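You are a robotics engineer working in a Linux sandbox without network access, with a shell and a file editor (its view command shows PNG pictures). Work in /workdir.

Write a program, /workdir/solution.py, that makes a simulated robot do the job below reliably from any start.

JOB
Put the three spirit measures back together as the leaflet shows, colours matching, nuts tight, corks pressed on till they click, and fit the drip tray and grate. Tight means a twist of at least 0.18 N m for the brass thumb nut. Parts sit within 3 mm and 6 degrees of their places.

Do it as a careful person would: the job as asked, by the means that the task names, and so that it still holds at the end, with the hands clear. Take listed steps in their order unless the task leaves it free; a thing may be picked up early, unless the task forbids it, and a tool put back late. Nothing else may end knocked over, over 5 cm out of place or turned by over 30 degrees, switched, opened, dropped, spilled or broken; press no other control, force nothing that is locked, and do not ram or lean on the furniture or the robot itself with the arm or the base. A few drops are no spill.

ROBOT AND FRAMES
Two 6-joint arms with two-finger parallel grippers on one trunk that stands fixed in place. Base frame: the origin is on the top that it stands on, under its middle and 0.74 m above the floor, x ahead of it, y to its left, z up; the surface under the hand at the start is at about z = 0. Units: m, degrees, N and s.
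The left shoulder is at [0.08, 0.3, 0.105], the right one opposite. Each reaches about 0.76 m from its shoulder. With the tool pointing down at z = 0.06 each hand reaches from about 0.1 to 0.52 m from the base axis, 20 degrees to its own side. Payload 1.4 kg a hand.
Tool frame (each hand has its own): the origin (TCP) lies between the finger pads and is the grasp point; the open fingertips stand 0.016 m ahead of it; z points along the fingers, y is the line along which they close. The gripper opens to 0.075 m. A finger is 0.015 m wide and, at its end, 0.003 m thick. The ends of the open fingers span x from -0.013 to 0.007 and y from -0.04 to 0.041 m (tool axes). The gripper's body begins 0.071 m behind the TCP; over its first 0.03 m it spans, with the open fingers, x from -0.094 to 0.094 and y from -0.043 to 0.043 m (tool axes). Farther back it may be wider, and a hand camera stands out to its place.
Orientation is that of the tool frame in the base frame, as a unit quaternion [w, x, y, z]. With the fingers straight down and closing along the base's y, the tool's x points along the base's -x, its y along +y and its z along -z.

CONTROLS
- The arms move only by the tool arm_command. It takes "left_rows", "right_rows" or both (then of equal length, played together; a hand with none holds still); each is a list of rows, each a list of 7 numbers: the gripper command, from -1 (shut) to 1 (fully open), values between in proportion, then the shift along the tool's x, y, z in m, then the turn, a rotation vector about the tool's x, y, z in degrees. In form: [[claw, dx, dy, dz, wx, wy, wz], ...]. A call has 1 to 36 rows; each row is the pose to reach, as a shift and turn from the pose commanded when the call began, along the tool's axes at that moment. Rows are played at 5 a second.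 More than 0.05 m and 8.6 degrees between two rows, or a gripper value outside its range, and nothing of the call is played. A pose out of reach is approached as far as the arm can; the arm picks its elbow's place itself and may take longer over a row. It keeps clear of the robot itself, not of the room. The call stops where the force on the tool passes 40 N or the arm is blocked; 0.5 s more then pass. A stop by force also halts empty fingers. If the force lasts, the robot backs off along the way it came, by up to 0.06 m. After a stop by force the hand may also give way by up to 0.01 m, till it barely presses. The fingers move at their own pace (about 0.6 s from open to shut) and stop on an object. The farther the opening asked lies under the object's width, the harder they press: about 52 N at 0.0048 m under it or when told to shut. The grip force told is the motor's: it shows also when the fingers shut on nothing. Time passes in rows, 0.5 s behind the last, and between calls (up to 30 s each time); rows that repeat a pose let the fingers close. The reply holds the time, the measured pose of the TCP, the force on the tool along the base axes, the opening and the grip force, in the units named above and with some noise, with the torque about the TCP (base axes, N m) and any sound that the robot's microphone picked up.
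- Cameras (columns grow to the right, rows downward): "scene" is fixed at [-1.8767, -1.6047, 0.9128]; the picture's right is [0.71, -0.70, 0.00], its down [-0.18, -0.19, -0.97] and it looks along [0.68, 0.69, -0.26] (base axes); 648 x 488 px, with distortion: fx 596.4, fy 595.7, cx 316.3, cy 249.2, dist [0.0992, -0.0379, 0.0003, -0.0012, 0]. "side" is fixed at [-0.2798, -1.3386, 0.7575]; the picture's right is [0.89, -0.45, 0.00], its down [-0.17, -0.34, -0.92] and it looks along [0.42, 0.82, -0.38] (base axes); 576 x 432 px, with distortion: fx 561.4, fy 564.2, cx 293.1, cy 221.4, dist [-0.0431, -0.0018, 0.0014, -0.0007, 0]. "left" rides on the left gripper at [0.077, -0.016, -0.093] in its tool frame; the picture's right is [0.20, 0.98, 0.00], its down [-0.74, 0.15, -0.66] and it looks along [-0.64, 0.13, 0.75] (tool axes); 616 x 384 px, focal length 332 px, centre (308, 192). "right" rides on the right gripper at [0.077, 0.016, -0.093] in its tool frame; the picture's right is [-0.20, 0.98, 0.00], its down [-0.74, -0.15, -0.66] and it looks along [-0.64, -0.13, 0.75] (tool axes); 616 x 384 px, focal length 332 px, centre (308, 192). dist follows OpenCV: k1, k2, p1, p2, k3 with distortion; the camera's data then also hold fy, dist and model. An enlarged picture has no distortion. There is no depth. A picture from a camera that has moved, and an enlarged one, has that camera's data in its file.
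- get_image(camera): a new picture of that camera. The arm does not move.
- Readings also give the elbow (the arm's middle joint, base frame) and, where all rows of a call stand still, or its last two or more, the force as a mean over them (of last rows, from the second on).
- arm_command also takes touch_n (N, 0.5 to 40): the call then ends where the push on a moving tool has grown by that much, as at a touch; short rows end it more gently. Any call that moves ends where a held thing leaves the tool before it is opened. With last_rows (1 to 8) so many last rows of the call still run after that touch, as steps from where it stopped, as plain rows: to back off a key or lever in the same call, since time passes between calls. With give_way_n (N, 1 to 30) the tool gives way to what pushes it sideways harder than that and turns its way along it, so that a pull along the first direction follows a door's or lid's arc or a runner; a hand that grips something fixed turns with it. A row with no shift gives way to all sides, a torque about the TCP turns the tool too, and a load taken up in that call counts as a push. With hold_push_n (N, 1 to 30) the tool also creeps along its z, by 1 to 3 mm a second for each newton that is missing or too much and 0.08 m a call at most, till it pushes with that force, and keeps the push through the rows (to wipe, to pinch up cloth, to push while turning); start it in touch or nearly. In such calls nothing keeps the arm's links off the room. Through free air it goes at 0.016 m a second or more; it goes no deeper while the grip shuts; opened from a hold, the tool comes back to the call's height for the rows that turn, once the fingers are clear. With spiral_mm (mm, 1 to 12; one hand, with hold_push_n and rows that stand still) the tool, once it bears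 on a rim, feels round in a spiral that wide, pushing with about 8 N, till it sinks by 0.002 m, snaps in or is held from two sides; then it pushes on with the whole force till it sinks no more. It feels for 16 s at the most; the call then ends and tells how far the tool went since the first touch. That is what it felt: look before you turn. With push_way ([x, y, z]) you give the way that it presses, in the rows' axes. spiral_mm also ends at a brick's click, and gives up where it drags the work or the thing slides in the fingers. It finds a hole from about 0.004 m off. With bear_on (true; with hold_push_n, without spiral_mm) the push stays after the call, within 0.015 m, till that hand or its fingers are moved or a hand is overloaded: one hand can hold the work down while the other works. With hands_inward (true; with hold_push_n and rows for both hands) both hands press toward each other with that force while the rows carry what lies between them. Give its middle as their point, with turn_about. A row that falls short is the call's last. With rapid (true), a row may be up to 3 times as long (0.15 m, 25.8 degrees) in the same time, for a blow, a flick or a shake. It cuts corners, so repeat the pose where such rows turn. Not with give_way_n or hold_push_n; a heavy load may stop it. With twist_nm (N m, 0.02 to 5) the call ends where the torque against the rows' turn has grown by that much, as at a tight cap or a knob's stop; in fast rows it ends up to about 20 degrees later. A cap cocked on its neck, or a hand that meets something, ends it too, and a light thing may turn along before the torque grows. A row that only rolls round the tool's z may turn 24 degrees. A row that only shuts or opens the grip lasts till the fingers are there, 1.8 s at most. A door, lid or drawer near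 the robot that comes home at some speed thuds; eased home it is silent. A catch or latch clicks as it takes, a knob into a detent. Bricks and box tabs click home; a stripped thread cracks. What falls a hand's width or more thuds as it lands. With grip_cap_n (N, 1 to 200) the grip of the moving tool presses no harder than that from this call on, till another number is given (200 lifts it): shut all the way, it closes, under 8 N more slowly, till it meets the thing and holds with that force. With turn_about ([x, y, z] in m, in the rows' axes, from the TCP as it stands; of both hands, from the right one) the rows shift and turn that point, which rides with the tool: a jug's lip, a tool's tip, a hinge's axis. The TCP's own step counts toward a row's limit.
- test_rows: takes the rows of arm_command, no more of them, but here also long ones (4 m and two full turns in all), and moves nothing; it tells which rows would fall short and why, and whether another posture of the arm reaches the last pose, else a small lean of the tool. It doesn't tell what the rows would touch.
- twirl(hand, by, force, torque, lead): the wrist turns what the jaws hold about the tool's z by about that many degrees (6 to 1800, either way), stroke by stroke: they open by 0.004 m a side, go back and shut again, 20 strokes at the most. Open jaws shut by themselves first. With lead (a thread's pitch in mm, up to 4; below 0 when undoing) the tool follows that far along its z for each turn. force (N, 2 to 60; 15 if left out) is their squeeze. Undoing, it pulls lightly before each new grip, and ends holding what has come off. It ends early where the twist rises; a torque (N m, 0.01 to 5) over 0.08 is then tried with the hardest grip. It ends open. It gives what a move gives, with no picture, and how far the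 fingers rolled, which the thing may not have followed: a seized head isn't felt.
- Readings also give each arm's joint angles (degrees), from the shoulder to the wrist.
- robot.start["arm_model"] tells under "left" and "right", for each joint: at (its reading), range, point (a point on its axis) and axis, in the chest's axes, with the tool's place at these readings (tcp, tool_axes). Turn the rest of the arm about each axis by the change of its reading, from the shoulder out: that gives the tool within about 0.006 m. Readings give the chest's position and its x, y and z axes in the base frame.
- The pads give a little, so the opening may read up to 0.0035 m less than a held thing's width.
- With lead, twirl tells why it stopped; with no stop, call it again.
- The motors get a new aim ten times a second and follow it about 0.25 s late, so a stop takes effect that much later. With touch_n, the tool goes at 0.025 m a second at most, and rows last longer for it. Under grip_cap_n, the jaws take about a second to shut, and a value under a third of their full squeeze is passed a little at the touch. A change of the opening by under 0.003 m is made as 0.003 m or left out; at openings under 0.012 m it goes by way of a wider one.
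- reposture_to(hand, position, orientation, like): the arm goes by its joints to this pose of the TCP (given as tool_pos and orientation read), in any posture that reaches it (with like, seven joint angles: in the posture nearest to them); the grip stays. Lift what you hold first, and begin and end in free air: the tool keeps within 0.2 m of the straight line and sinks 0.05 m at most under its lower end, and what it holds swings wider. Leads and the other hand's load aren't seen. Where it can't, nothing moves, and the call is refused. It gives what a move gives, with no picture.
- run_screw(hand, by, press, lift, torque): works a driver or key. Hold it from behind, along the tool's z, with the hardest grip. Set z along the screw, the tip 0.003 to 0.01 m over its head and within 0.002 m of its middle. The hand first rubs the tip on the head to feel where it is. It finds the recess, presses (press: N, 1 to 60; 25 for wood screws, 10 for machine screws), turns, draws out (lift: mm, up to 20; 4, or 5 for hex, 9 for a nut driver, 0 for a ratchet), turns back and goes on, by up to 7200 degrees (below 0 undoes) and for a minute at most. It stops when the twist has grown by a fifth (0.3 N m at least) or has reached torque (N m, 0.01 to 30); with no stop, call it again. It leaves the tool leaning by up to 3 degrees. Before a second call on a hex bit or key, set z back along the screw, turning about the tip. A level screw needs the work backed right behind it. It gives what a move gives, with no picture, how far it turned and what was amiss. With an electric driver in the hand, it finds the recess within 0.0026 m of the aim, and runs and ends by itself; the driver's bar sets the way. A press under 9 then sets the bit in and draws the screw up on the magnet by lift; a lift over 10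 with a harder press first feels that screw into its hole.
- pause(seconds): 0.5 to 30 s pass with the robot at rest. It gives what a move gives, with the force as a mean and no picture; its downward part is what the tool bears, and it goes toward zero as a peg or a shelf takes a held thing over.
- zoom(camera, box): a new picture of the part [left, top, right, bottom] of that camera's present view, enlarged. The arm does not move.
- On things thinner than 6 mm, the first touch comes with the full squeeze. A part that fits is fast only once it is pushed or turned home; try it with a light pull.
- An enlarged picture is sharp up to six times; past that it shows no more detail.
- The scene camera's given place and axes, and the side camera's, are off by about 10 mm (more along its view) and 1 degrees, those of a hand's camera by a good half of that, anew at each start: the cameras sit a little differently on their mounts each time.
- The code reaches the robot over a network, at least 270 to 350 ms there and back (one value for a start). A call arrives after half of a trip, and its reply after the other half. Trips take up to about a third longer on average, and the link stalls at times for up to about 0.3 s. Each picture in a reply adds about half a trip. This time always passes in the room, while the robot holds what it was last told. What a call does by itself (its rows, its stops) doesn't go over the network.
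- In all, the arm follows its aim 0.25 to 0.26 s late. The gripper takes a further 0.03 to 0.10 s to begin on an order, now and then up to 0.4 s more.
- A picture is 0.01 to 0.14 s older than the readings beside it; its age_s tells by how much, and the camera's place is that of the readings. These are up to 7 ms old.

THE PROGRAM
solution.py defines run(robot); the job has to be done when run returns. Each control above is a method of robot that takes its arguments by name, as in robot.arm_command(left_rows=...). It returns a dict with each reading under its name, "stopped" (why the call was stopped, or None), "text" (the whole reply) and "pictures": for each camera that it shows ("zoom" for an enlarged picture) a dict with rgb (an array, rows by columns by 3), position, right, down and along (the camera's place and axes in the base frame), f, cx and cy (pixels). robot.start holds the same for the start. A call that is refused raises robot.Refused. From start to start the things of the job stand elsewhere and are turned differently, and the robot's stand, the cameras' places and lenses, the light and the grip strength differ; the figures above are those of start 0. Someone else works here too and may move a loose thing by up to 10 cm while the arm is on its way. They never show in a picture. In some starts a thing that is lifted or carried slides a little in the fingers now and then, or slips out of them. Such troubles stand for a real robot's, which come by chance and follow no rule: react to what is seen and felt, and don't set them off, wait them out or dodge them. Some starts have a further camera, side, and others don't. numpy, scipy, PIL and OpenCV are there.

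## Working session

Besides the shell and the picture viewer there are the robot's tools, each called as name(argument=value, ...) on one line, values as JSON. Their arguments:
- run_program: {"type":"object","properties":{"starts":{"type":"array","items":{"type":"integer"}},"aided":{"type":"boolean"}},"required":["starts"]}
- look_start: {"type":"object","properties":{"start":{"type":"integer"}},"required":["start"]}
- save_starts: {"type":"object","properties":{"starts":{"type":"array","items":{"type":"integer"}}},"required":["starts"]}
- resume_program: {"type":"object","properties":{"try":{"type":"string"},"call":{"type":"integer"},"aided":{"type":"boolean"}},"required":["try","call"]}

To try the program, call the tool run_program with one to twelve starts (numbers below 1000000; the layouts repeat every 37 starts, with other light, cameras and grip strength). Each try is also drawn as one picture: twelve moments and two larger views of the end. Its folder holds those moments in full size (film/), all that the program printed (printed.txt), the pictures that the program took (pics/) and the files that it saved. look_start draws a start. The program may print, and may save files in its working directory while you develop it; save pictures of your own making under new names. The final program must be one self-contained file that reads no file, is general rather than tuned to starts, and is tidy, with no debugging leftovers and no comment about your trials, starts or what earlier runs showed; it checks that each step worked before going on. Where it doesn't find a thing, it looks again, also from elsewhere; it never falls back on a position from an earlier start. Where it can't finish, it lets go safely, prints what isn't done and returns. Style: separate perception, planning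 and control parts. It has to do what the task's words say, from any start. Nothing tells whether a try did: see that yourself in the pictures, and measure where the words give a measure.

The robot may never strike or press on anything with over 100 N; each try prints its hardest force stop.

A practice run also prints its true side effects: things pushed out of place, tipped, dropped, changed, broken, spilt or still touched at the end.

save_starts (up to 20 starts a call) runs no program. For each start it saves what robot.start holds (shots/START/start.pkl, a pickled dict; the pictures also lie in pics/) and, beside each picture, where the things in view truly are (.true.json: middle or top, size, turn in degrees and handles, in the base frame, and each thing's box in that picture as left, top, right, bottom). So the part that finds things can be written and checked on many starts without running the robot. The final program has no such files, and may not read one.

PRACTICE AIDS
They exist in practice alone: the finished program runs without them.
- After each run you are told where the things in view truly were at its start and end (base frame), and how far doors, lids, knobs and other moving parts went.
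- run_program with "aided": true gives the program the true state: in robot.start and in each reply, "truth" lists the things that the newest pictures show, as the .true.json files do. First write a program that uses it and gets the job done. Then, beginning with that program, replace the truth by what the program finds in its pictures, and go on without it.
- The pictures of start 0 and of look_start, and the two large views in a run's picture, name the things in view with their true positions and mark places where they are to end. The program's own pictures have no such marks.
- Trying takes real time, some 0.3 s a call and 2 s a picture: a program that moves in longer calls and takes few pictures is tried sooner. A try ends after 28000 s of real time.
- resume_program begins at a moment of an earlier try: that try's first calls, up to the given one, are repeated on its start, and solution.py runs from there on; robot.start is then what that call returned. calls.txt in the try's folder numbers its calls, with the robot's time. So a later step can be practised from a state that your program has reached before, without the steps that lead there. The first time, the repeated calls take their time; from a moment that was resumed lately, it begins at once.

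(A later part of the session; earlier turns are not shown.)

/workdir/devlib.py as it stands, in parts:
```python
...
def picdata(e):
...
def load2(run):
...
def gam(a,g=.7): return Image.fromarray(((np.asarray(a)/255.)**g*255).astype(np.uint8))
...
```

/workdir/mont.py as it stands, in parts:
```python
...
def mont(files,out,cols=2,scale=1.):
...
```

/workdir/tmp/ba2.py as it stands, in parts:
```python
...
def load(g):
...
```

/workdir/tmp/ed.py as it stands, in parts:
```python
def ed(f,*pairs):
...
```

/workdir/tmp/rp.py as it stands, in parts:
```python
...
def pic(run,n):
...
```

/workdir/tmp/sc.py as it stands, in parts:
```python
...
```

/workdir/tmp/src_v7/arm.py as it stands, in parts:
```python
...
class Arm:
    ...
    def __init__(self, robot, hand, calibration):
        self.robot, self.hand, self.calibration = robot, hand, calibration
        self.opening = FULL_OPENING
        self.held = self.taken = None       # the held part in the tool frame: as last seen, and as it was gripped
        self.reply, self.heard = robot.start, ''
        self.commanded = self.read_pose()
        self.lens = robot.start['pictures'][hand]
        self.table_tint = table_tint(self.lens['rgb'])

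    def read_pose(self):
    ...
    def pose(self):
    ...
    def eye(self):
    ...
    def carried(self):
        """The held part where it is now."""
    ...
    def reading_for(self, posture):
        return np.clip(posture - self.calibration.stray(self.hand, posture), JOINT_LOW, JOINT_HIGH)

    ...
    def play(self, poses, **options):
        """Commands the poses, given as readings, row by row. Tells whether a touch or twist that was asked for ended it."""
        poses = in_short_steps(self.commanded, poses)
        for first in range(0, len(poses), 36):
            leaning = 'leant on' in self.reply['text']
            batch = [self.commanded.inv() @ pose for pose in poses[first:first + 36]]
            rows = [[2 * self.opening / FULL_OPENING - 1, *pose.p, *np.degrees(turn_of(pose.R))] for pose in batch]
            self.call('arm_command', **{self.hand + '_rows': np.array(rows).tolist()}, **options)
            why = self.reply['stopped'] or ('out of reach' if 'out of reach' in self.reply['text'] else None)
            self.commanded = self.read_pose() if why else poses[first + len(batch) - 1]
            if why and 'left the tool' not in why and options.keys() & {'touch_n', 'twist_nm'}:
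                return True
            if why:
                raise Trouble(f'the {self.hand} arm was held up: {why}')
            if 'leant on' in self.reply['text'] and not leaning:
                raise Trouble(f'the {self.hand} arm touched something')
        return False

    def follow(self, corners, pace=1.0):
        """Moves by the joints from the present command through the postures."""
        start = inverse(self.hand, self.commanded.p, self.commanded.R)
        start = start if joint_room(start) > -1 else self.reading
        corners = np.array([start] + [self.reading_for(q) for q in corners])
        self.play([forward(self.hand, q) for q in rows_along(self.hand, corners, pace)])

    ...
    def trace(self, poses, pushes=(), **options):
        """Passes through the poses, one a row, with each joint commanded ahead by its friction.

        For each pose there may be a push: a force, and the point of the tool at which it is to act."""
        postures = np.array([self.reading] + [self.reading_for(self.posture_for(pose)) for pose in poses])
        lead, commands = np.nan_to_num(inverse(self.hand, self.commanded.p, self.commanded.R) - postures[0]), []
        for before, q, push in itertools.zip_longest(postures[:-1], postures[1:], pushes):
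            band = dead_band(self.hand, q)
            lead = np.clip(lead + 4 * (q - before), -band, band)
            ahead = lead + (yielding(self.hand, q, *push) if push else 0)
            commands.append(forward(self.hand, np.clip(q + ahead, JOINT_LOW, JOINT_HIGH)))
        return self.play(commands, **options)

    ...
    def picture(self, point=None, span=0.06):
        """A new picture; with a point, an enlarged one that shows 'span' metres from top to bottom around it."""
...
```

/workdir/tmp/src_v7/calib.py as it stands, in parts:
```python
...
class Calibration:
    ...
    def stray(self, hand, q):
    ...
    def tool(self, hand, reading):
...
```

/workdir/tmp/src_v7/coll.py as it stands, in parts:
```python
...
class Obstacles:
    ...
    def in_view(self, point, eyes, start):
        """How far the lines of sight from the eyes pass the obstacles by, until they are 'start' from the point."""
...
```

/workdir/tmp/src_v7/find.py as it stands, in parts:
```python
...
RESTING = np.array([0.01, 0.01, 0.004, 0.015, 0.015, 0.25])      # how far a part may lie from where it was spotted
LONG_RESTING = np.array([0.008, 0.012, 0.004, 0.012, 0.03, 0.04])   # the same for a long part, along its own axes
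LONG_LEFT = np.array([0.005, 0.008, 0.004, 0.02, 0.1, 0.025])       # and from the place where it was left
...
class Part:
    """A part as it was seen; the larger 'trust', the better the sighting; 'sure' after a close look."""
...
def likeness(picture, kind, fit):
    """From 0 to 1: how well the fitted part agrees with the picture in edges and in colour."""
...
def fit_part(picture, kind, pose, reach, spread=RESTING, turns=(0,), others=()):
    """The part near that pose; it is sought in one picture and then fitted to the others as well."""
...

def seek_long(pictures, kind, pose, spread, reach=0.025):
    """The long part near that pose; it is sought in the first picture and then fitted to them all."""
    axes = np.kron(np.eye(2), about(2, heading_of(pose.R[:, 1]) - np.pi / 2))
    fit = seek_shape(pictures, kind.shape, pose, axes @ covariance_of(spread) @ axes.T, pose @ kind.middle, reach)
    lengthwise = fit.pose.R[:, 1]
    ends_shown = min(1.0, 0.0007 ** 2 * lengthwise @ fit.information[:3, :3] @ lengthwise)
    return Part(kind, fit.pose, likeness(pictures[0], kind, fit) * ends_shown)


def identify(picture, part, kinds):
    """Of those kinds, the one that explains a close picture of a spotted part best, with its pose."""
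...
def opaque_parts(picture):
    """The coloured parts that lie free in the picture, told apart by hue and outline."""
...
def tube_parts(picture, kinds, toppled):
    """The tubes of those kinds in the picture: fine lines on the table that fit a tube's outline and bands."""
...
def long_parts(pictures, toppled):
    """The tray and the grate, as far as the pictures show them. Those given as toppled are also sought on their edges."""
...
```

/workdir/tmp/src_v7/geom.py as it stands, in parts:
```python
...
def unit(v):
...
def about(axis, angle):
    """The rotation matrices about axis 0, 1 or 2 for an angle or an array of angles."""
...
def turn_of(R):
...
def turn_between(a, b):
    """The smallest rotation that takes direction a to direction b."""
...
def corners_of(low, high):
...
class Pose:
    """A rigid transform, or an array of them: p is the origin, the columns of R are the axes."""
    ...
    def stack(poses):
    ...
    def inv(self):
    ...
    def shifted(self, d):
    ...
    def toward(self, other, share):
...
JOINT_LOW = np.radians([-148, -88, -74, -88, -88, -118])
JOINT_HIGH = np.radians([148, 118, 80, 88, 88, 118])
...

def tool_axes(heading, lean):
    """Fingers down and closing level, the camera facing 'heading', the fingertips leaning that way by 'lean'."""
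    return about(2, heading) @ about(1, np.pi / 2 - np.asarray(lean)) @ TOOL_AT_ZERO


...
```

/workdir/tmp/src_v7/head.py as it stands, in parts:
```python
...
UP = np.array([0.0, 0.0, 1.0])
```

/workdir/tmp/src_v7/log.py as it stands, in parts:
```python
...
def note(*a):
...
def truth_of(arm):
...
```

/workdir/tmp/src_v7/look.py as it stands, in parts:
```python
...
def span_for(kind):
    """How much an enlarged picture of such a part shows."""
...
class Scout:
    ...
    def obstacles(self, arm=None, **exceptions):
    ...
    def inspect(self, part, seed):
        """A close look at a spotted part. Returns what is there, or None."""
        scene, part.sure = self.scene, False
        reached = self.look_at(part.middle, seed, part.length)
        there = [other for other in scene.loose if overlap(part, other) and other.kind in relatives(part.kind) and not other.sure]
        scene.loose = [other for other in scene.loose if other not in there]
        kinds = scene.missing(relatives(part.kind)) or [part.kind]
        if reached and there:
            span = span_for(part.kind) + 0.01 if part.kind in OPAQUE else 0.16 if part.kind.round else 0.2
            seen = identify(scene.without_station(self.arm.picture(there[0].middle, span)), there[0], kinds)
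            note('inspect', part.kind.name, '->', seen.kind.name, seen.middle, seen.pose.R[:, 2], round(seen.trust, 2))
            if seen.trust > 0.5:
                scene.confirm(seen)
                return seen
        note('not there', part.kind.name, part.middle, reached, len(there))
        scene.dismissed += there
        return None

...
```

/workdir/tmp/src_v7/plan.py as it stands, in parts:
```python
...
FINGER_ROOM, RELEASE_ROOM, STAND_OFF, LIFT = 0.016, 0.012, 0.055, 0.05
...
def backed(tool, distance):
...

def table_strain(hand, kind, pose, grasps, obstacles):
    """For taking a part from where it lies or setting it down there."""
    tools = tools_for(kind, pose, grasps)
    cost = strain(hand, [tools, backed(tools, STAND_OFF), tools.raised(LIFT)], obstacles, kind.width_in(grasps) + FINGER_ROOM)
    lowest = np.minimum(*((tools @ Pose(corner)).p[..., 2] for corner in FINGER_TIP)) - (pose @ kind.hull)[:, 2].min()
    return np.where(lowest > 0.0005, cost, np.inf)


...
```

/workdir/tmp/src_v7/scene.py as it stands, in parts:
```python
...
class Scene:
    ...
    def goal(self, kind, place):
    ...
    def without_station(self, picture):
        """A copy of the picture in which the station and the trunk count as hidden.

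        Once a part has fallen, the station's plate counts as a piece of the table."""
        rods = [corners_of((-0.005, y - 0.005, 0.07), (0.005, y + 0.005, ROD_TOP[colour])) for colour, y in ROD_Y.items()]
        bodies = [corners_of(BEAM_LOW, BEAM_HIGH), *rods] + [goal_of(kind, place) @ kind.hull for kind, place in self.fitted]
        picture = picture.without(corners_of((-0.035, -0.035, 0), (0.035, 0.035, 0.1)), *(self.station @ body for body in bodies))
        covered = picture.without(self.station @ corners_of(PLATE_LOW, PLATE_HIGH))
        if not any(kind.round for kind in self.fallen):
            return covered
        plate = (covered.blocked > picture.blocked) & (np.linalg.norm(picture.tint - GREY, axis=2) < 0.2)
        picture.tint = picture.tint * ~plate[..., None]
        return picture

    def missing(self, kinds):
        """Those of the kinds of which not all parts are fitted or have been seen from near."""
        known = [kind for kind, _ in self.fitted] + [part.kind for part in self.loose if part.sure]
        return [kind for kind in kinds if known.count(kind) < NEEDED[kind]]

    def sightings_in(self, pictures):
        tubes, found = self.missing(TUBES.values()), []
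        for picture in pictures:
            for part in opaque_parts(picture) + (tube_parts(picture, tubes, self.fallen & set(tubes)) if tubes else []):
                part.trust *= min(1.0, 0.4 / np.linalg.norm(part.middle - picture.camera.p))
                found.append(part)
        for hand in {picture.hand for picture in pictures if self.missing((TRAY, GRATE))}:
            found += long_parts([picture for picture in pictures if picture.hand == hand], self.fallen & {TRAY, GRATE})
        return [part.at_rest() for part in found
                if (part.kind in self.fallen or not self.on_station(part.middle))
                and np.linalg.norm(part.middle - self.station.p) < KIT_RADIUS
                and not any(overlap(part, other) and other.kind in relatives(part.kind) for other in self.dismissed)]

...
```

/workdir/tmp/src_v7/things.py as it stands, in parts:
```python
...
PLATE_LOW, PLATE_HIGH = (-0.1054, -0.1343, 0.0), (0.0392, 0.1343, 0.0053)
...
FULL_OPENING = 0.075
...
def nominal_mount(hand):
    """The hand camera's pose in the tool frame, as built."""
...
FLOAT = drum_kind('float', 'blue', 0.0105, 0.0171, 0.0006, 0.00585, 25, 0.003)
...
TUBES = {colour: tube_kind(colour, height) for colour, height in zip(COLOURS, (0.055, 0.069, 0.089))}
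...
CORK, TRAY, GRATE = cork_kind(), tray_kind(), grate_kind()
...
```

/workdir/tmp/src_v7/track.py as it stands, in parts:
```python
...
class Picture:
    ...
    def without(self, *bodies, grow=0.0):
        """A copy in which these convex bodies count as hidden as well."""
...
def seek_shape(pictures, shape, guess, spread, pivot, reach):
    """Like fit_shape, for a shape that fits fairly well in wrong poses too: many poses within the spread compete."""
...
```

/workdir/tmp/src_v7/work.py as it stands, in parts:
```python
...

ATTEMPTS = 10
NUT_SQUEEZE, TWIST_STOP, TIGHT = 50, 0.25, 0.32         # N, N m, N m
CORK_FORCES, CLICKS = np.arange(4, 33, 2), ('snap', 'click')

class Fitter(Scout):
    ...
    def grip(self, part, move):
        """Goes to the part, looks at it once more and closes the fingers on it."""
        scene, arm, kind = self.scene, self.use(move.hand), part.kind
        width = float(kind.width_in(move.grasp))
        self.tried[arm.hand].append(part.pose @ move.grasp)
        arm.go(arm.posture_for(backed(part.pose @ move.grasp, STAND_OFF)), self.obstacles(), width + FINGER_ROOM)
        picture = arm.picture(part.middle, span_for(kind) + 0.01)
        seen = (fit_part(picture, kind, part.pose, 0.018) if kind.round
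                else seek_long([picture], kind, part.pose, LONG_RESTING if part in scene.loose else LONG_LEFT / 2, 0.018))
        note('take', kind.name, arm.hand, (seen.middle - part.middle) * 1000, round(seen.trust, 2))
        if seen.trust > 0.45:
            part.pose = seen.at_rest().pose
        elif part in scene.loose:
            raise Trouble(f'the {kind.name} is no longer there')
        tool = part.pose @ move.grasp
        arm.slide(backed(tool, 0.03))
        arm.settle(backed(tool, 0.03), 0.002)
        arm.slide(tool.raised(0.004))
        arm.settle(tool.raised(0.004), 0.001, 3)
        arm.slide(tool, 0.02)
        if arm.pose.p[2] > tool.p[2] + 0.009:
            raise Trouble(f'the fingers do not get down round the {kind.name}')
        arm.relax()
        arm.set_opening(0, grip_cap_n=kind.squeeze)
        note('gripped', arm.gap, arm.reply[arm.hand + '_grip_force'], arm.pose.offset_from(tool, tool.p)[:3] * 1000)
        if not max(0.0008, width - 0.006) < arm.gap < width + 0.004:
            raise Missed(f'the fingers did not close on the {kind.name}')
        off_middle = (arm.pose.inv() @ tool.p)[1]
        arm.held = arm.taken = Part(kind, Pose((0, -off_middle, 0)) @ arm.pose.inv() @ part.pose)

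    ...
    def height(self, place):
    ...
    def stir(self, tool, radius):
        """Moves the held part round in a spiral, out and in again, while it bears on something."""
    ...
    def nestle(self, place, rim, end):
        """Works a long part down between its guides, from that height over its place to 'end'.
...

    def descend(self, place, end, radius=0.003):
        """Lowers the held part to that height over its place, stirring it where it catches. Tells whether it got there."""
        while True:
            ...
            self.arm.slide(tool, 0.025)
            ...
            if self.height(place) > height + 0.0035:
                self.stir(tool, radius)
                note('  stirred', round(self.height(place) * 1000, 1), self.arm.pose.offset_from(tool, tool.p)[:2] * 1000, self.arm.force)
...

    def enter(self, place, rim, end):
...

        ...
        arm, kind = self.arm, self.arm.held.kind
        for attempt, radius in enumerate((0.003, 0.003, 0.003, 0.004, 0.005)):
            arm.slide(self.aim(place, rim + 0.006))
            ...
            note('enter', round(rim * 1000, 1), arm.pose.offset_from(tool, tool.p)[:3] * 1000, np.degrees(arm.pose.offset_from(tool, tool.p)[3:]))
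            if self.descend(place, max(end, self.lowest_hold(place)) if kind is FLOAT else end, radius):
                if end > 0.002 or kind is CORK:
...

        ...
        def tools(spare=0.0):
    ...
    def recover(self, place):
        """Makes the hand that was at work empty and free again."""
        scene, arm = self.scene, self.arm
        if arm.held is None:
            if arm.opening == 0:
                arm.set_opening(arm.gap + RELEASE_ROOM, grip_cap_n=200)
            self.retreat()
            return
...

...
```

```bash
cd /workdir; grep " inspect " runs/03[13]_*/notes.txt | awk '{print $NF, $0}' | sort -n | head -16 | cut -c1-150; grep -c "not there" runs/033_*/notes.txt; grep "not there" runs/033_*/notes.txt | cut -c1-120 | head -20; cat tmp/ed.py; cat tmp/a.py; cat tmp/dry.py
```

```text
0.14 runs/031_start44/notes.txt:  66 inspect green tube -> green tube [0.433 0.055 0.024] [-0.99 -0.14  0.  ] 0.14
0.15 runs/031_start50/notes.txt:  65 inspect yellow tube -> yellow tube [0.122 0.062 0.049] [0. 0. 1.] 0.15
0.19 runs/031_start44/notes.txt:  63 inspect green tube -> green tube [0.066 0.09  0.045] [0. 0. 1.] 0.19
0.54 runs/031_start45/notes.txt:  63 inspect yellow tube -> yellow tube [0.234 0.097 0.043] [0. 0. 1.] 0.54
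0.54 runs/033_start45/notes.txt:  63 inspect yellow tube -> yellow tube [0.234 0.097 0.041] [0. 0. 1.] 0.54
0.55 runs/033_start50/notes.txt:  65 inspect yellow tube -> yellow tube [0.347 0.438 0.045] [0. 0. 1.] 0.55
0.56 runs/031_start41/notes.txt:  96 inspect tray -> tray [0.186 0.007 0.025] [0. 0. 1.] 0.56
0.56 runs/033_start45/notes.txt: 449 inspect yellow tube -> yellow tube [0.233 0.098 0.041] [0. 0. 1.] 0.56
0.57 runs/031_start41/notes.txt:  65 inspect yellow tube -> yellow tube [0.321 0.49  0.044] [0. 0. 1.] 0.57
0.57 runs/031_start50/notes.txt:  68 inspect yellow tube -> yellow tube [0.349 0.439 0.045] [0. 0. 1.] 0.57
0.59 runs/033_start54/notes.txt:  65 inspect yellow tube -> yellow tube [ 0.214 -0.079  0.046] [0. 0. 1.] 0.59
0.59 runs/033_start55/notes.txt:  65 inspect yellow tube -> yellow tube [ 0.519 -0.13   0.042] [0. 0. 1.] 0.59
0.59 runs/033_start55/notes.txt: 459 inspect yellow tube -> yellow tube [ 0.526 -0.118  0.045] [0. 0. 1.] 0.59
0.6 runs/033_start51/notes.txt:  66 inspect yellow tube -> yellow tube [0.148 0.373 0.046] [0. 0. 1.] 0.6
0.6 runs/033_start52/notes.txt: 406 inspect green tube -> green tube [0.478 0.23  0.035] [0. 0. 1.] 0.6
0.6 runs/033_start55/notes.txt: 454 inspect yellow tube -> yellow tube [ 0.522 -0.125  0.042] [0. 0. 1.] 0.6
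runs/033_start45/notes.txt:1
runs/033_start47/notes.txt:1
runs/033_start48/notes.txt:0
runs/033_start49/notes.txt:0
runs/033_start50/notes.txt:0
runs/033_start51/notes.txt:0
runs/033_start52/notes.txt:1
runs/033_start53/notes.txt:0
runs/033_start54/notes.txt:1
runs/033_start55/notes.txt:0
runs/033_start45/notes.txt: 163 not there ring [ 0.547 -0.017  0.003] True 0
runs/033_start47/notes.txt: 295 not there float [0.359 0.063 0.007] True 0
runs/033_start52/notes.txt: 559 not there green head [ 0.158 -0.211  0.012] True 0
runs/033_start54/notes.txt: 292 not there float [0.428 0.114 0.006] True 0
def ed(f,*pairs):
    p='/workdir/src/'+f+'.py';s=open(p).read()
    for a,b in zip(pairs[::2],pairs[1::2]):
        if '…' in a:
            h,t=a.split('…');assert s.count(h)==1,(f,h,s.count(h));i=s.index(h);j=s.index(t,i+len(h)) if t else len(s);s=s[:i]+b+s[j:]
        else:
            assert s.count(a)==1,(f,a,s.count(a));s=s.replace(a,b)
    open(p,'w').write(s)
from sc import *
import time
only=sys.argv[1:]
for run,S,W in scenes():
    out=[];t0=time.time()
    for kind,c in [(k,c) for k in (RING,FLOAT,TUBES,HEADS,NUT,CORK) for c in COLOURS]+[(TRAY,'front'),(GRATE,'front')]:
        kind=kind[c] if isinstance(kind,dict) else kind
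        ps=sorted([p for p in S.loose if p.kind is kind],key=lambda p:np.linalg.norm(p.middle-S.station.p))
        if ps:
            if not only or kind.name.split()[-1] in only:
                m=plan_move(S,ps[0],c,{h:[] for h in HANDS})
                out.append(kind.name.split()[-1]+(':NONE%s'%ps[0].middle[:2].round(2) if m is None else ':%s%.1f/%d%s'%(m.hand[0],m.cost,round(np.degrees(lean_of(m.grasp))),'R' if m.relay else '')))
            S.loose.remove(ps[0])
        S.fitted.append((kind,c))
    print(run,S.calibration.state[:3].round(2),'%.0fs'%(time.time()-t0),' '.join(out))
"control flow on a kinematic stand-in with perception stubbed out"
import sc,time,traceback
from sc import *
G=Fitter.fit.__globals__
class Fake:
    class Refused(Exception): pass
    def __init__(s):
        s.start=pickle.load(open('/workdir/shots/0/start.pkl','rb'))
        s.o={k:v for k,v in s.start.items() if k!='pictures'};s.o['text']='';s.o['stopped']=None;s.t=0;s.pics=0;s.T={};s.calls=0
        for h in HANDS: s.put(h,forward(h,mirrored(h,PARKED)))
        s.start=dict(s.o,pictures=s.start['pictures'])
    def put(s,h,T):
        s.T[h]=T;s.o[h+'_tool_pos']=T.p;s.o[h+'_orientation']=Rotation.from_matrix(T.R).as_quat(scalar_first=True)
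        q=np.degrees(inverse(h,T.p,T.R));k=side_of(h);s.o[h+'_joint angles']=[k*q[0],q[1],0,q[2]+90,q[3],90-k*q[4],k*q[5]]
    def arm_command(s,**k):
        s.calls+=1
        for h in HANDS:
            if h+'_rows' in k:
                r=np.array(k[h+'_rows']);assert np.isfinite(r).all() and len(r)<=36
                P=[Pose()]+[Pose(x[1:4],turn_by(np.radians(x[4:]))) for x in r]
                for a,b in zip(P,P[1:]):
                    x=b.offset_from(a,a.p);assert np.linalg.norm(x[:3])<.05 and np.degrees(np.linalg.norm(x[3:]))<8.6,x
                s.put(h,s.T[h]@P[-1]);n=len(r);s.o[h+'_finger_gap']=(r[-1,0]+1)*.0375 or s.width
                s.o[h+'_wrist_torque']=[0,0,.5*(s.gap<.0003)]
        s.t+=n*.2+.8;return dict(s.o,pictures={},heard='snap')
    def get_image(s,camera): s.pics+=1;return dict(text='',pictures={camera:s.start['pictures'][camera]})
    def zoom(s,camera,box): s.pics+=1;return dict(text='',pictures={'zoom':s.start['pictures'][camera]})
G['dead_band']=lambda h,q:np.zeros(6)
G['fit_part']=lambda p,k,pose,*a,**kw:Part(k,pose,.8)
G['identify']=lambda p,part,kinds:Part(part.kind,part.pose,.8)
G['fit_shape']=lambda ps,sh,g,*a,**k:Fit(g,g.p,np.eye(6),.8,500)
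G['seek_long']=lambda ps,k,pose,*a:Part(k,pose,.8)
G['likeness']=lambda *a:.8
Scene.locate_station=lambda *a:True;Scene.take_in=lambda *a:None;Room.take_in=lambda *a:None
_g=Fitter.grip
def grip(w,part,move): F.width=float(part.kind.width_in(move.grasp));_g(w,part,move)
Fitter.grip=grip
_n=Fitter.nut_gap
def ng(w,place,guess): F.gap=_n(w,place,guess);F.width=.025;return F.gap
Fitter.nut_gap=ng
_p=Fitter.put_on
def po(w,place):
    _p(w,place)
_l=Fitter.let_go
def lg(w,**k):
    _l(w,**k)
    for a in w.arms.values(): a.heard=''
Fitter.let_go=lg
G['note']=lambda *a:print('  ',len(W.done),*a) if a[0]=='TROUBLE' or os.environ.get('V') else None
for run,S,_ in scenes():
    if sys.argv[1:] and run[-2:] not in sys.argv[1:]: continue
    F=Fake();F.gap=1;F.width=0;W=Fitter(F);W.scene=S;t0=time.time()
    for a in W.arms.values(): a.calibration=S.calibration
    for kind,place in STEPS:
        if not any(p.kind is kind for p in S.loose): S.fitted.append((kind,place));W.done.append(0);continue
        try: W.persist(lambda:W.advance(kind,place),place)
        except Trouble as e: print('gave up',kind.name,place,e);W.arm.held=None;W.troubled=False
        W.done.append(0);F.gap=1
    W.finish();print(run,'t',round(F.t),'calls',F.calls,'pics',F.pics,'cpu',round(time.time()-t0))
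```

```bash
cd /workdir/tmp; cat > q2.py <<'E'
from tk import *
for f in sorted(glob.glob('/workdir/runs/033_*/notes.txt')):
    run=f.split('/')[-2]
    for l in open(f):
        m=re.match(r' *(\d+) inspect .* -> (.*?) \[(.*?)\] \[(.*?)\] (\S+)',l)
        if m and float(m.group(5))<.64 and KN[m.group(2)].round:
            k=KN[m.group(2)];mid=np.array(m.group(3).split(),float);R=turn_between(UP,unit(np.array(m.group(4).split(),float)));pose=Pose(mid-R@k.middle,R)
            p=pic(run,int(m.group(1)));q=p.scene.without_station(p)
            fit=seek_shape([q],k.shape,pose,[.012,.012,.01,.035,.035,.25],mid,0.01)
            print(run,m.group(1),k.name,m.group(5),round(likeness(q,k,fit),2),'support',round(fit.support,2),((fit.pose@k.middle-mid)*1000).round(1))
E
python3 q2.py; cd ..;python3 -c "
from devlib import *
ims=[]
for run,ns in (('033_start45',[63,449]),('033_start50',[65]),('033_start54',[65]),('033_start55',[65]),('033_start52',[406])):
    L=load2(run)
    for n in ns: ims.append(gam(picdata(L[n-1])['rgb']))
mont(ims,'/workdir/tmp/m.png',3,0.8)" && echo ok
```

```text
033_start45 63 yellow tube 0.54 0.56 support 0.56 [ 1.9 -1.4 -4.4]
033_start45 449 yellow tube 0.56 0.59 support 0.59 [ 3.2 -2.1 -4.4]
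033_start47 446 yellow tube 0.63 0.63 support 0.63 [ 0.2  1.1 -1.2]
033_start48 66 yellow tube 0.62 0.61 support 0.61 [-0.2 -0.4 -0.3]
033_start50 65 yellow tube 0.55 0.56 support 0.56 [ 4.   0.1 -5.3]
033_start51 66 yellow tube 0.6 0.63 support 0.63 [ 0.  -2.3  3. ]
033_start51 367 yellow tube 0.62 0.63 support 0.63 [ 0.1  0.9 -1.4]
033_start52 65 yellow tube 0.62 0.62 support 0.62 [0.  0.1 0.3]
033_start52 406 green tube 0.6 0.61 support 0.61 [ 4.7 -0.5 -6.5]
033_start53 556 nut 0.63 0.63 support 0.72 [ 0.4 -0.  -0.2]
033_start54 65 yellow tube 0.59 0.59 support 0.59 [-0.9  0.8  1.6]
033_start55 62 green tube 0.63 0.64 support 0.64 [-1.2 -0.3 -4.4]
033_start55 65 yellow tube 0.59 0.61 support 0.61 [ 1.4 -1.9 -3.4]
033_start55 454 yellow tube 0.6 0.6 support 0.6 [ 2.  -1.3 -2.6]
033_start55 459 yellow tube 0.59 0.59 support 0.59 [ 0.1 -0.4  0.5]
ok
```

View /workdir/tmp/m.png

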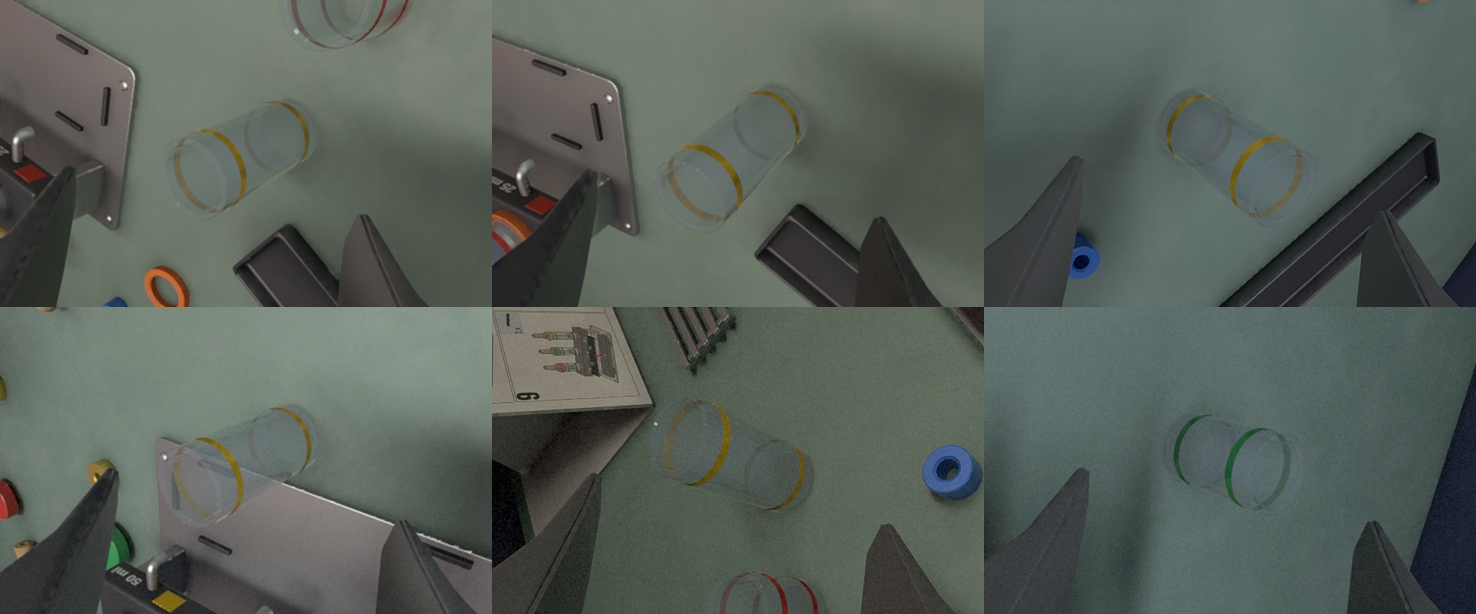

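```bash
cd /workdir/tmp; cat > q1.py <<'E'
import glob,pickle,numpy as np
A=[]
for run in sorted(glob.glob('/workdir/runs/03[13]_*')):
    lg=pickle.load(open(run+'/log.pkl','rb'))['log']
    for e in lg:
        o=e.get('out')
        if o and 'left_joint angles' in o:
            A+=[o['left_joint angles'],o['right_joint angles']]
A=np.array(A);print(np.sort(A,0)[[0,3,10,30,-30,-10,-3,-1]])
S=pickle.load(open('/workdir/shots/0/start.pkl','rb'))
print([j.get('range') for j in S['arm_model']['left']['joints']] if 'joints' in S['arm_model']['left'] else S['arm_model']['left'])
E
python3 q1.py | cut -c1-900; grep -n "out of reach" ../runs/031_*/notes.txt | head -3
```

```text
[[-144.   -51.2    0.    22.   -73.6    5.5 -117.3]
 [-143.6  -48.6    0.    26.5  -68.8    5.5 -114.4]
 [-143.2  -42.6    0.    33.2  -58.5    5.6 -113.9]
 [-138.3  -39.7    0.    39.5  -36.3    9.3 -112.9]
 [ 121.    61.3    0.   147.6   87.6  157.7  113.1]
 [ 126.4   63.6    0.   151.    87.6  165.9  114.1]
 [ 128.2   65.2    0.   154.9   88.   167.3  115. ]
 [ 128.4   66.8    0.   156.7   89.2  170.9  115.8]]
{'at': [0.46, 25.26, 0.0, 75.84, 79.54, 89.56, 0.47], 'range': [[-148.0, 173.0], [-88.0, 118.0], [0.0, 0.0], [2.0, 175.0], [-88.0, 88.0], [2.0, 178.0], [-118.0, 118.0]], 'point': [[0.06, 0.3, -0.0409], [0.08, 0.2998, 0.0], [0.08, 0.2998, 0.0], [0.1926, 0.2989, 0.2388], [0.4446, 0.2969, 0.2505], [0.4833, 0.2966, 0.1761], [0.4434, 0.2966, 0.1413]], 'axis': [[0.0, 0.0, -1.0], [0.008, 1.0, 0.0], [0.0, 0.0, 0.0], [0.008, 1.0, 0.0], [0.008, 1.0, 0.0], [0.9999, -0.008, -0.0111], [0.0111, 0.0076, 0.9999]], 'slides': [False, False, False, False, False, False, False], 'tcp': [0.3979, 0.2956, 0.0108], 'tool_axes': [[-0.9999, -0.0002, 0.0111], [-0.0003, 1.0, -0.0076], [-0.0111, -0.0076, -0.9999]]}
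../runs/031_start41/notes.txt:61: 154   # left hand out of reach, approached as far as the arm can: row 17 (row 17: joint 4 at its end (1 is at the shoulder); short by 0.011 m and 4.0 degrees)
../runs/031_start41/notes.txt:62: 154 TROUBLE the left arm was held up: out of reach
../runs/031_start50/notes.txt:54: 125   # left hand out of reach, approached as far as the arm can: row 18 (row 18: the arm can't take that pose from this posture; short by 0.005 m and 3.0 degrees)
```

```bash
cd /workdir/tmp; cat > e1.py <<'E'
from ed import ed
ed('find',
"LONG_RESTING = ","ASTRAY = np.array([0.012, 0.012, 0.01, 0.035, 0.035, 0.25])      # and seem to lie, as a far-reaching arm sags\nLONG_RESTING = ",
"def seek_long(",'''def seek_round(picture, kind, pose):
    """The round part near that pose, even if the camera is some way from where it is taken to be."""
    fit = seek_shape([picture], kind.shape, pose, ASTRAY, pose @ kind.middle, 0.03)
    return Part(kind, fit.pose, likeness(picture, kind, fit))


def seek_long(''')
ed('scene',
'''        """A copy of the picture in which the station and the trunk count as hidden.…        rods =''',
'''        """A copy of the picture in which the station and the trunk count as hidden, and the station's plate as table."""
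        rods =''',
'''        if not any(kind.round for kind in self.fallen):
            return covered
''','',
'''    def missing(self''','''    def without_plate(self, picture):
        """Hides the plate as well, whose edges may pass for a part's, unless a part may have fallen on it."""
        if any(kind.round for kind in self.fallen):
            return picture
        return picture.without(self.station @ corners_of(PLATE_LOW, PLATE_HIGH))

    def missing(self''',
'''            for part in opaque_parts(picture) + (tube_parts(picture, tubes, self.fallen & set(tubes)) if tubes else []):
''','''            clear = tube_parts(self.without_plate(picture), tubes, self.fallen & set(tubes)) if tubes else []
            for part in opaque_parts(picture) + clear:
''',
'''            found += long_parts([picture for picture in pictures if picture.hand == hand], self.fallen & {TRAY, GRATE})
''','''            own = [self.without_plate(picture) for picture in pictures if picture.hand == hand]
            found += long_parts(own, self.fallen & {TRAY, GRATE})
''')
ed('look',
'''            seen = identify(scene.without_station(self.arm.picture(there[0].middle, span)), there[0], kinds)
''','''            seen = identify(scene.without_plate(scene.without_station(self.arm.picture(there[0].middle, span))), there[0], kinds)
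''',
'''            if seen.trust > 0.5:
                scene.confirm''','''            if seen.trust > (0.42 if seen.kind in TUBES.values() else 0.5):
                scene.confirm''')
ed('plan',
"radii + 0.02])","radii + 0.032])",
'''def table_strain(''','''def hiding(hand, tools, point, obstacles):
    """From 0 to 1 for each of the tool poses: whether the point is hidden from the camera on its way there."""
    eyes = (backed(tools, STAND_OFF) @ nominal_mount(hand)).p
    return (1 - obstacles.in_view(point, eyes, 0.03) / 0.006).clip(0, 1)


def table_strain(''',
'''    return np.where(lowest > 0.0005, cost, np.inf)
''','''    cost[lowest < 0.0005] = np.inf
    possible = np.isfinite(cost)
    cost[possible] += 2.5 * hiding(hand, tools[possible], pose @ kind.middle, obstacles)
    return cost
''')
ed('geom',
'''def tool_axes(''','''def within_limits(q):
    return np.clip(q, JOINT_LOW + 0.02, JOINT_HIGH - 0.02)


def tool_axes(''')
ed('arm',
"        self.commanded = self.read_pose()\n        self.lens","        self.commanded = self.read_pose()\n        self.trail, self.cornered = [], False       # the poses it has passed; whether its last move fell short\n        self.lens",
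"np.clip(posture - self.calibration.stray(self.hand, posture), JOINT_LOW, JOINT_HIGH)","within_limits(posture - self.calibration.stray(self.hand, posture))",
"np.clip(q + ahead, JOINT_LOW, JOINT_HIGH)","within_limits(q + ahead)",
'''            why = self.reply['stopped'] or ('out of reach' if 'out of reach' in self.reply['text'] else None)
            self.commanded = self.read_pose() if why else poses[first + len(batch) - 1]
''','''            self.cornered = 'out of reach' in self.reply['text']
            why = self.reply['stopped'] or ('out of reach' if self.cornered else None)
            self.commanded = self.read_pose() if why else batch[-1]
            passed = np.argmin([np.linalg.norm(pose.p - self.commanded.p) for pose in batch])
            self.trail = self.trail[-100:] + batch[:passed] + [self.commanded]
''',
'''            batch = [self.commanded.inv() @ pose for pose in poses[first:first + 36]]
            rows = [[2 * self.opening / FULL_OPENING - 1, *pose.p, *np.degrees(turn_of(pose.R))] for pose in batch]
''','''            batch, claw = poses[first:first + 36], 2 * self.opening / FULL_OPENING - 1
            rows = [[claw, *row.p, *np.degrees(turn_of(row.R))] for row in self.commanded.inv() @ Pose.stack(batch)]
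''',
'''    def follow(self''','''    def back_out(self):
        """Goes a few centimetres back along the way it came."""
        earlier = [pose for pose in self.trail if np.linalg.norm(pose.p - self.commanded.p) > 0.04]
        self.play(earlier[-1:])

    def follow(self''')
ed('work',
"ATTEMPTS = 10","ATTEMPTS = 16",
'''        picture = arm.picture(part.middle, span_for(kind) + 0.01)…        note('take',''','''        picture, loose = arm.picture(part.middle, span_for(kind) + 0.025), part in scene.loose
        if kind.round:
            seen = seek_round(picture, kind, part.pose) if loose else fit_part(picture, kind, part.pose, 0.018)
        else:
            seen = seek_long([picture], kind, part.pose, LONG_RESTING if loose else LONG_LEFT / 2, 0.018)
        note('take',''',
'''        elif part in scene.loose:
''','''        elif loose and self.obstacles(without=part).in_view(part.middle, arm.eye[None], 0.03)[0] > 0.003:
''',
'''    def stir(self, tool, radius):…    def nestle(''','''    def stir(self, place, tool):
        """Works the held part, which bears on something, back to the middle and round it in widening rings until it sinks."""
        arm, caught, middle, shares = self.arm, self.height(place), tool, np.linspace(0, 1, 19)[1:]
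        for radius in STIRRING:
            miss = (self.scene.goal(arm.held.kind, place).p - arm.carried.pose.p) * (1, 1, 0)
            before, middle = middle, middle.shifted(0.8 * miss)
            if np.linalg.norm(middle.p - tool.p) > 0.014:
                middle = before
            rings = about(2, 4 * np.pi * shares)[:, :, 0] * radius * np.sin(np.pi * shares)[:, None]
            arm.trace([before.toward(middle, min(1, 2 * share)).shifted(ring) for share, ring in zip(shares, rings)])
            note('  stirring', miss * 1000, round(self.height(place) * 1000, 1), arm.force, truth_of(arm))
            if self.height(place) < caught - 0.003:
                return

''',
"def descend(self, place, end, radius=0.003):","def descend(self, place, end):",
"self.stir(tool, radius)","self.stir(place, tool)",
"for attempt, radius in enumerate((0.003, 0.003, 0.003, 0.004, 0.005)):","for attempt in range(5):",
"if kind is FLOAT else end, radius):","if kind is FLOAT else end):",
"CORK_FORCES, CLICKS","STIRRING = (0.002, 0.003, 0.004, 0.005)                 # m\nCORK_FORCES, CLICKS",
'''        scene, arm = self.scene, self.arm
        if arm.held is None:
''','''        scene, arm = self.scene, self.arm
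        if arm.cornered:
            arm.back_out()
        if arm.held is None:
''')
E
python3 e1.py; cd ..; sed -n 48,92p src/geom.py; ./build.sh
```

```text
class Pose:
    """A rigid transform, or an array of them: p is the origin, the columns of R are the axes."""

    def __init__(self, p=(0, 0, 0), R=None):
        self.p = np.array(p, float)
        self.R = np.eye(3) if R is None else np.array(R, float)

    @staticmethod
    def stack(poses):
        return Pose([pose.p for pose in poses], [pose.R for pose in poses])

    def __len__(self):
        return len(self.p)

    def __getitem__(self, index):
        return Pose(self.p[index], self.R[index])

    def __matmul__(self, other):
        if isinstance(other, Pose):
            return Pose(self.p + (self.R @ other.p[..., None])[..., 0], self.R @ other.R)
        return np.asarray(other, float) @ self.R.T + self.p

    def inv(self):
        return Pose(-self.R.T @ self.p, self.R.T)

    def shifted(self, d):
        return Pose(self.p + d, self.R)

    def raised(self, height):
        return self.shifted(height * UP)

    def nudged(self, x, pivot):
        """Shifted by x[:3] and turned by the rotation vector x[3:] about the pivot."""
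        turn = turn_by(x[3:])
        return Pose(pivot + turn @ (self.p - pivot) + x[:3], turn @ self.R)

    def offset_from(self, other, pivot):
        """The x for which other.nudged(x, pivot) is this pose."""
        turn = self.R @ other.R.T
        return np.r_[self.p - pivot - turn @ (other.p - pivot), turn_of(turn)]

    def toward(self, other, share):
        return self.nudged(share * other.offset_from(self, self.p), self.p)


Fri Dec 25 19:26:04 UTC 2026Traceback (most recent call last):
  File "/workdir/tmp/e1.py", line 40, in <module>
    ed('plan',
    ~~^^^^^^^^
    "radii + 0.02])","radii + 0.032])",
    ^^^^^^^^^^^^^^^^^^^^^^^^^^^^^^^^^^^
    ...<11 lines>...
        return cost
        ^^^^^^^^^^^
    ''')
    ^^^^
  File "/workdir/tmp/ed.py", line 7, in ed
    assert s.count(a)==1,(f,a,s.count(a));s=s.replace(a,b)
           ^^^^^^^^^^^^^
AssertionError: ('plan', 'radii + 0.02])', 0)
```

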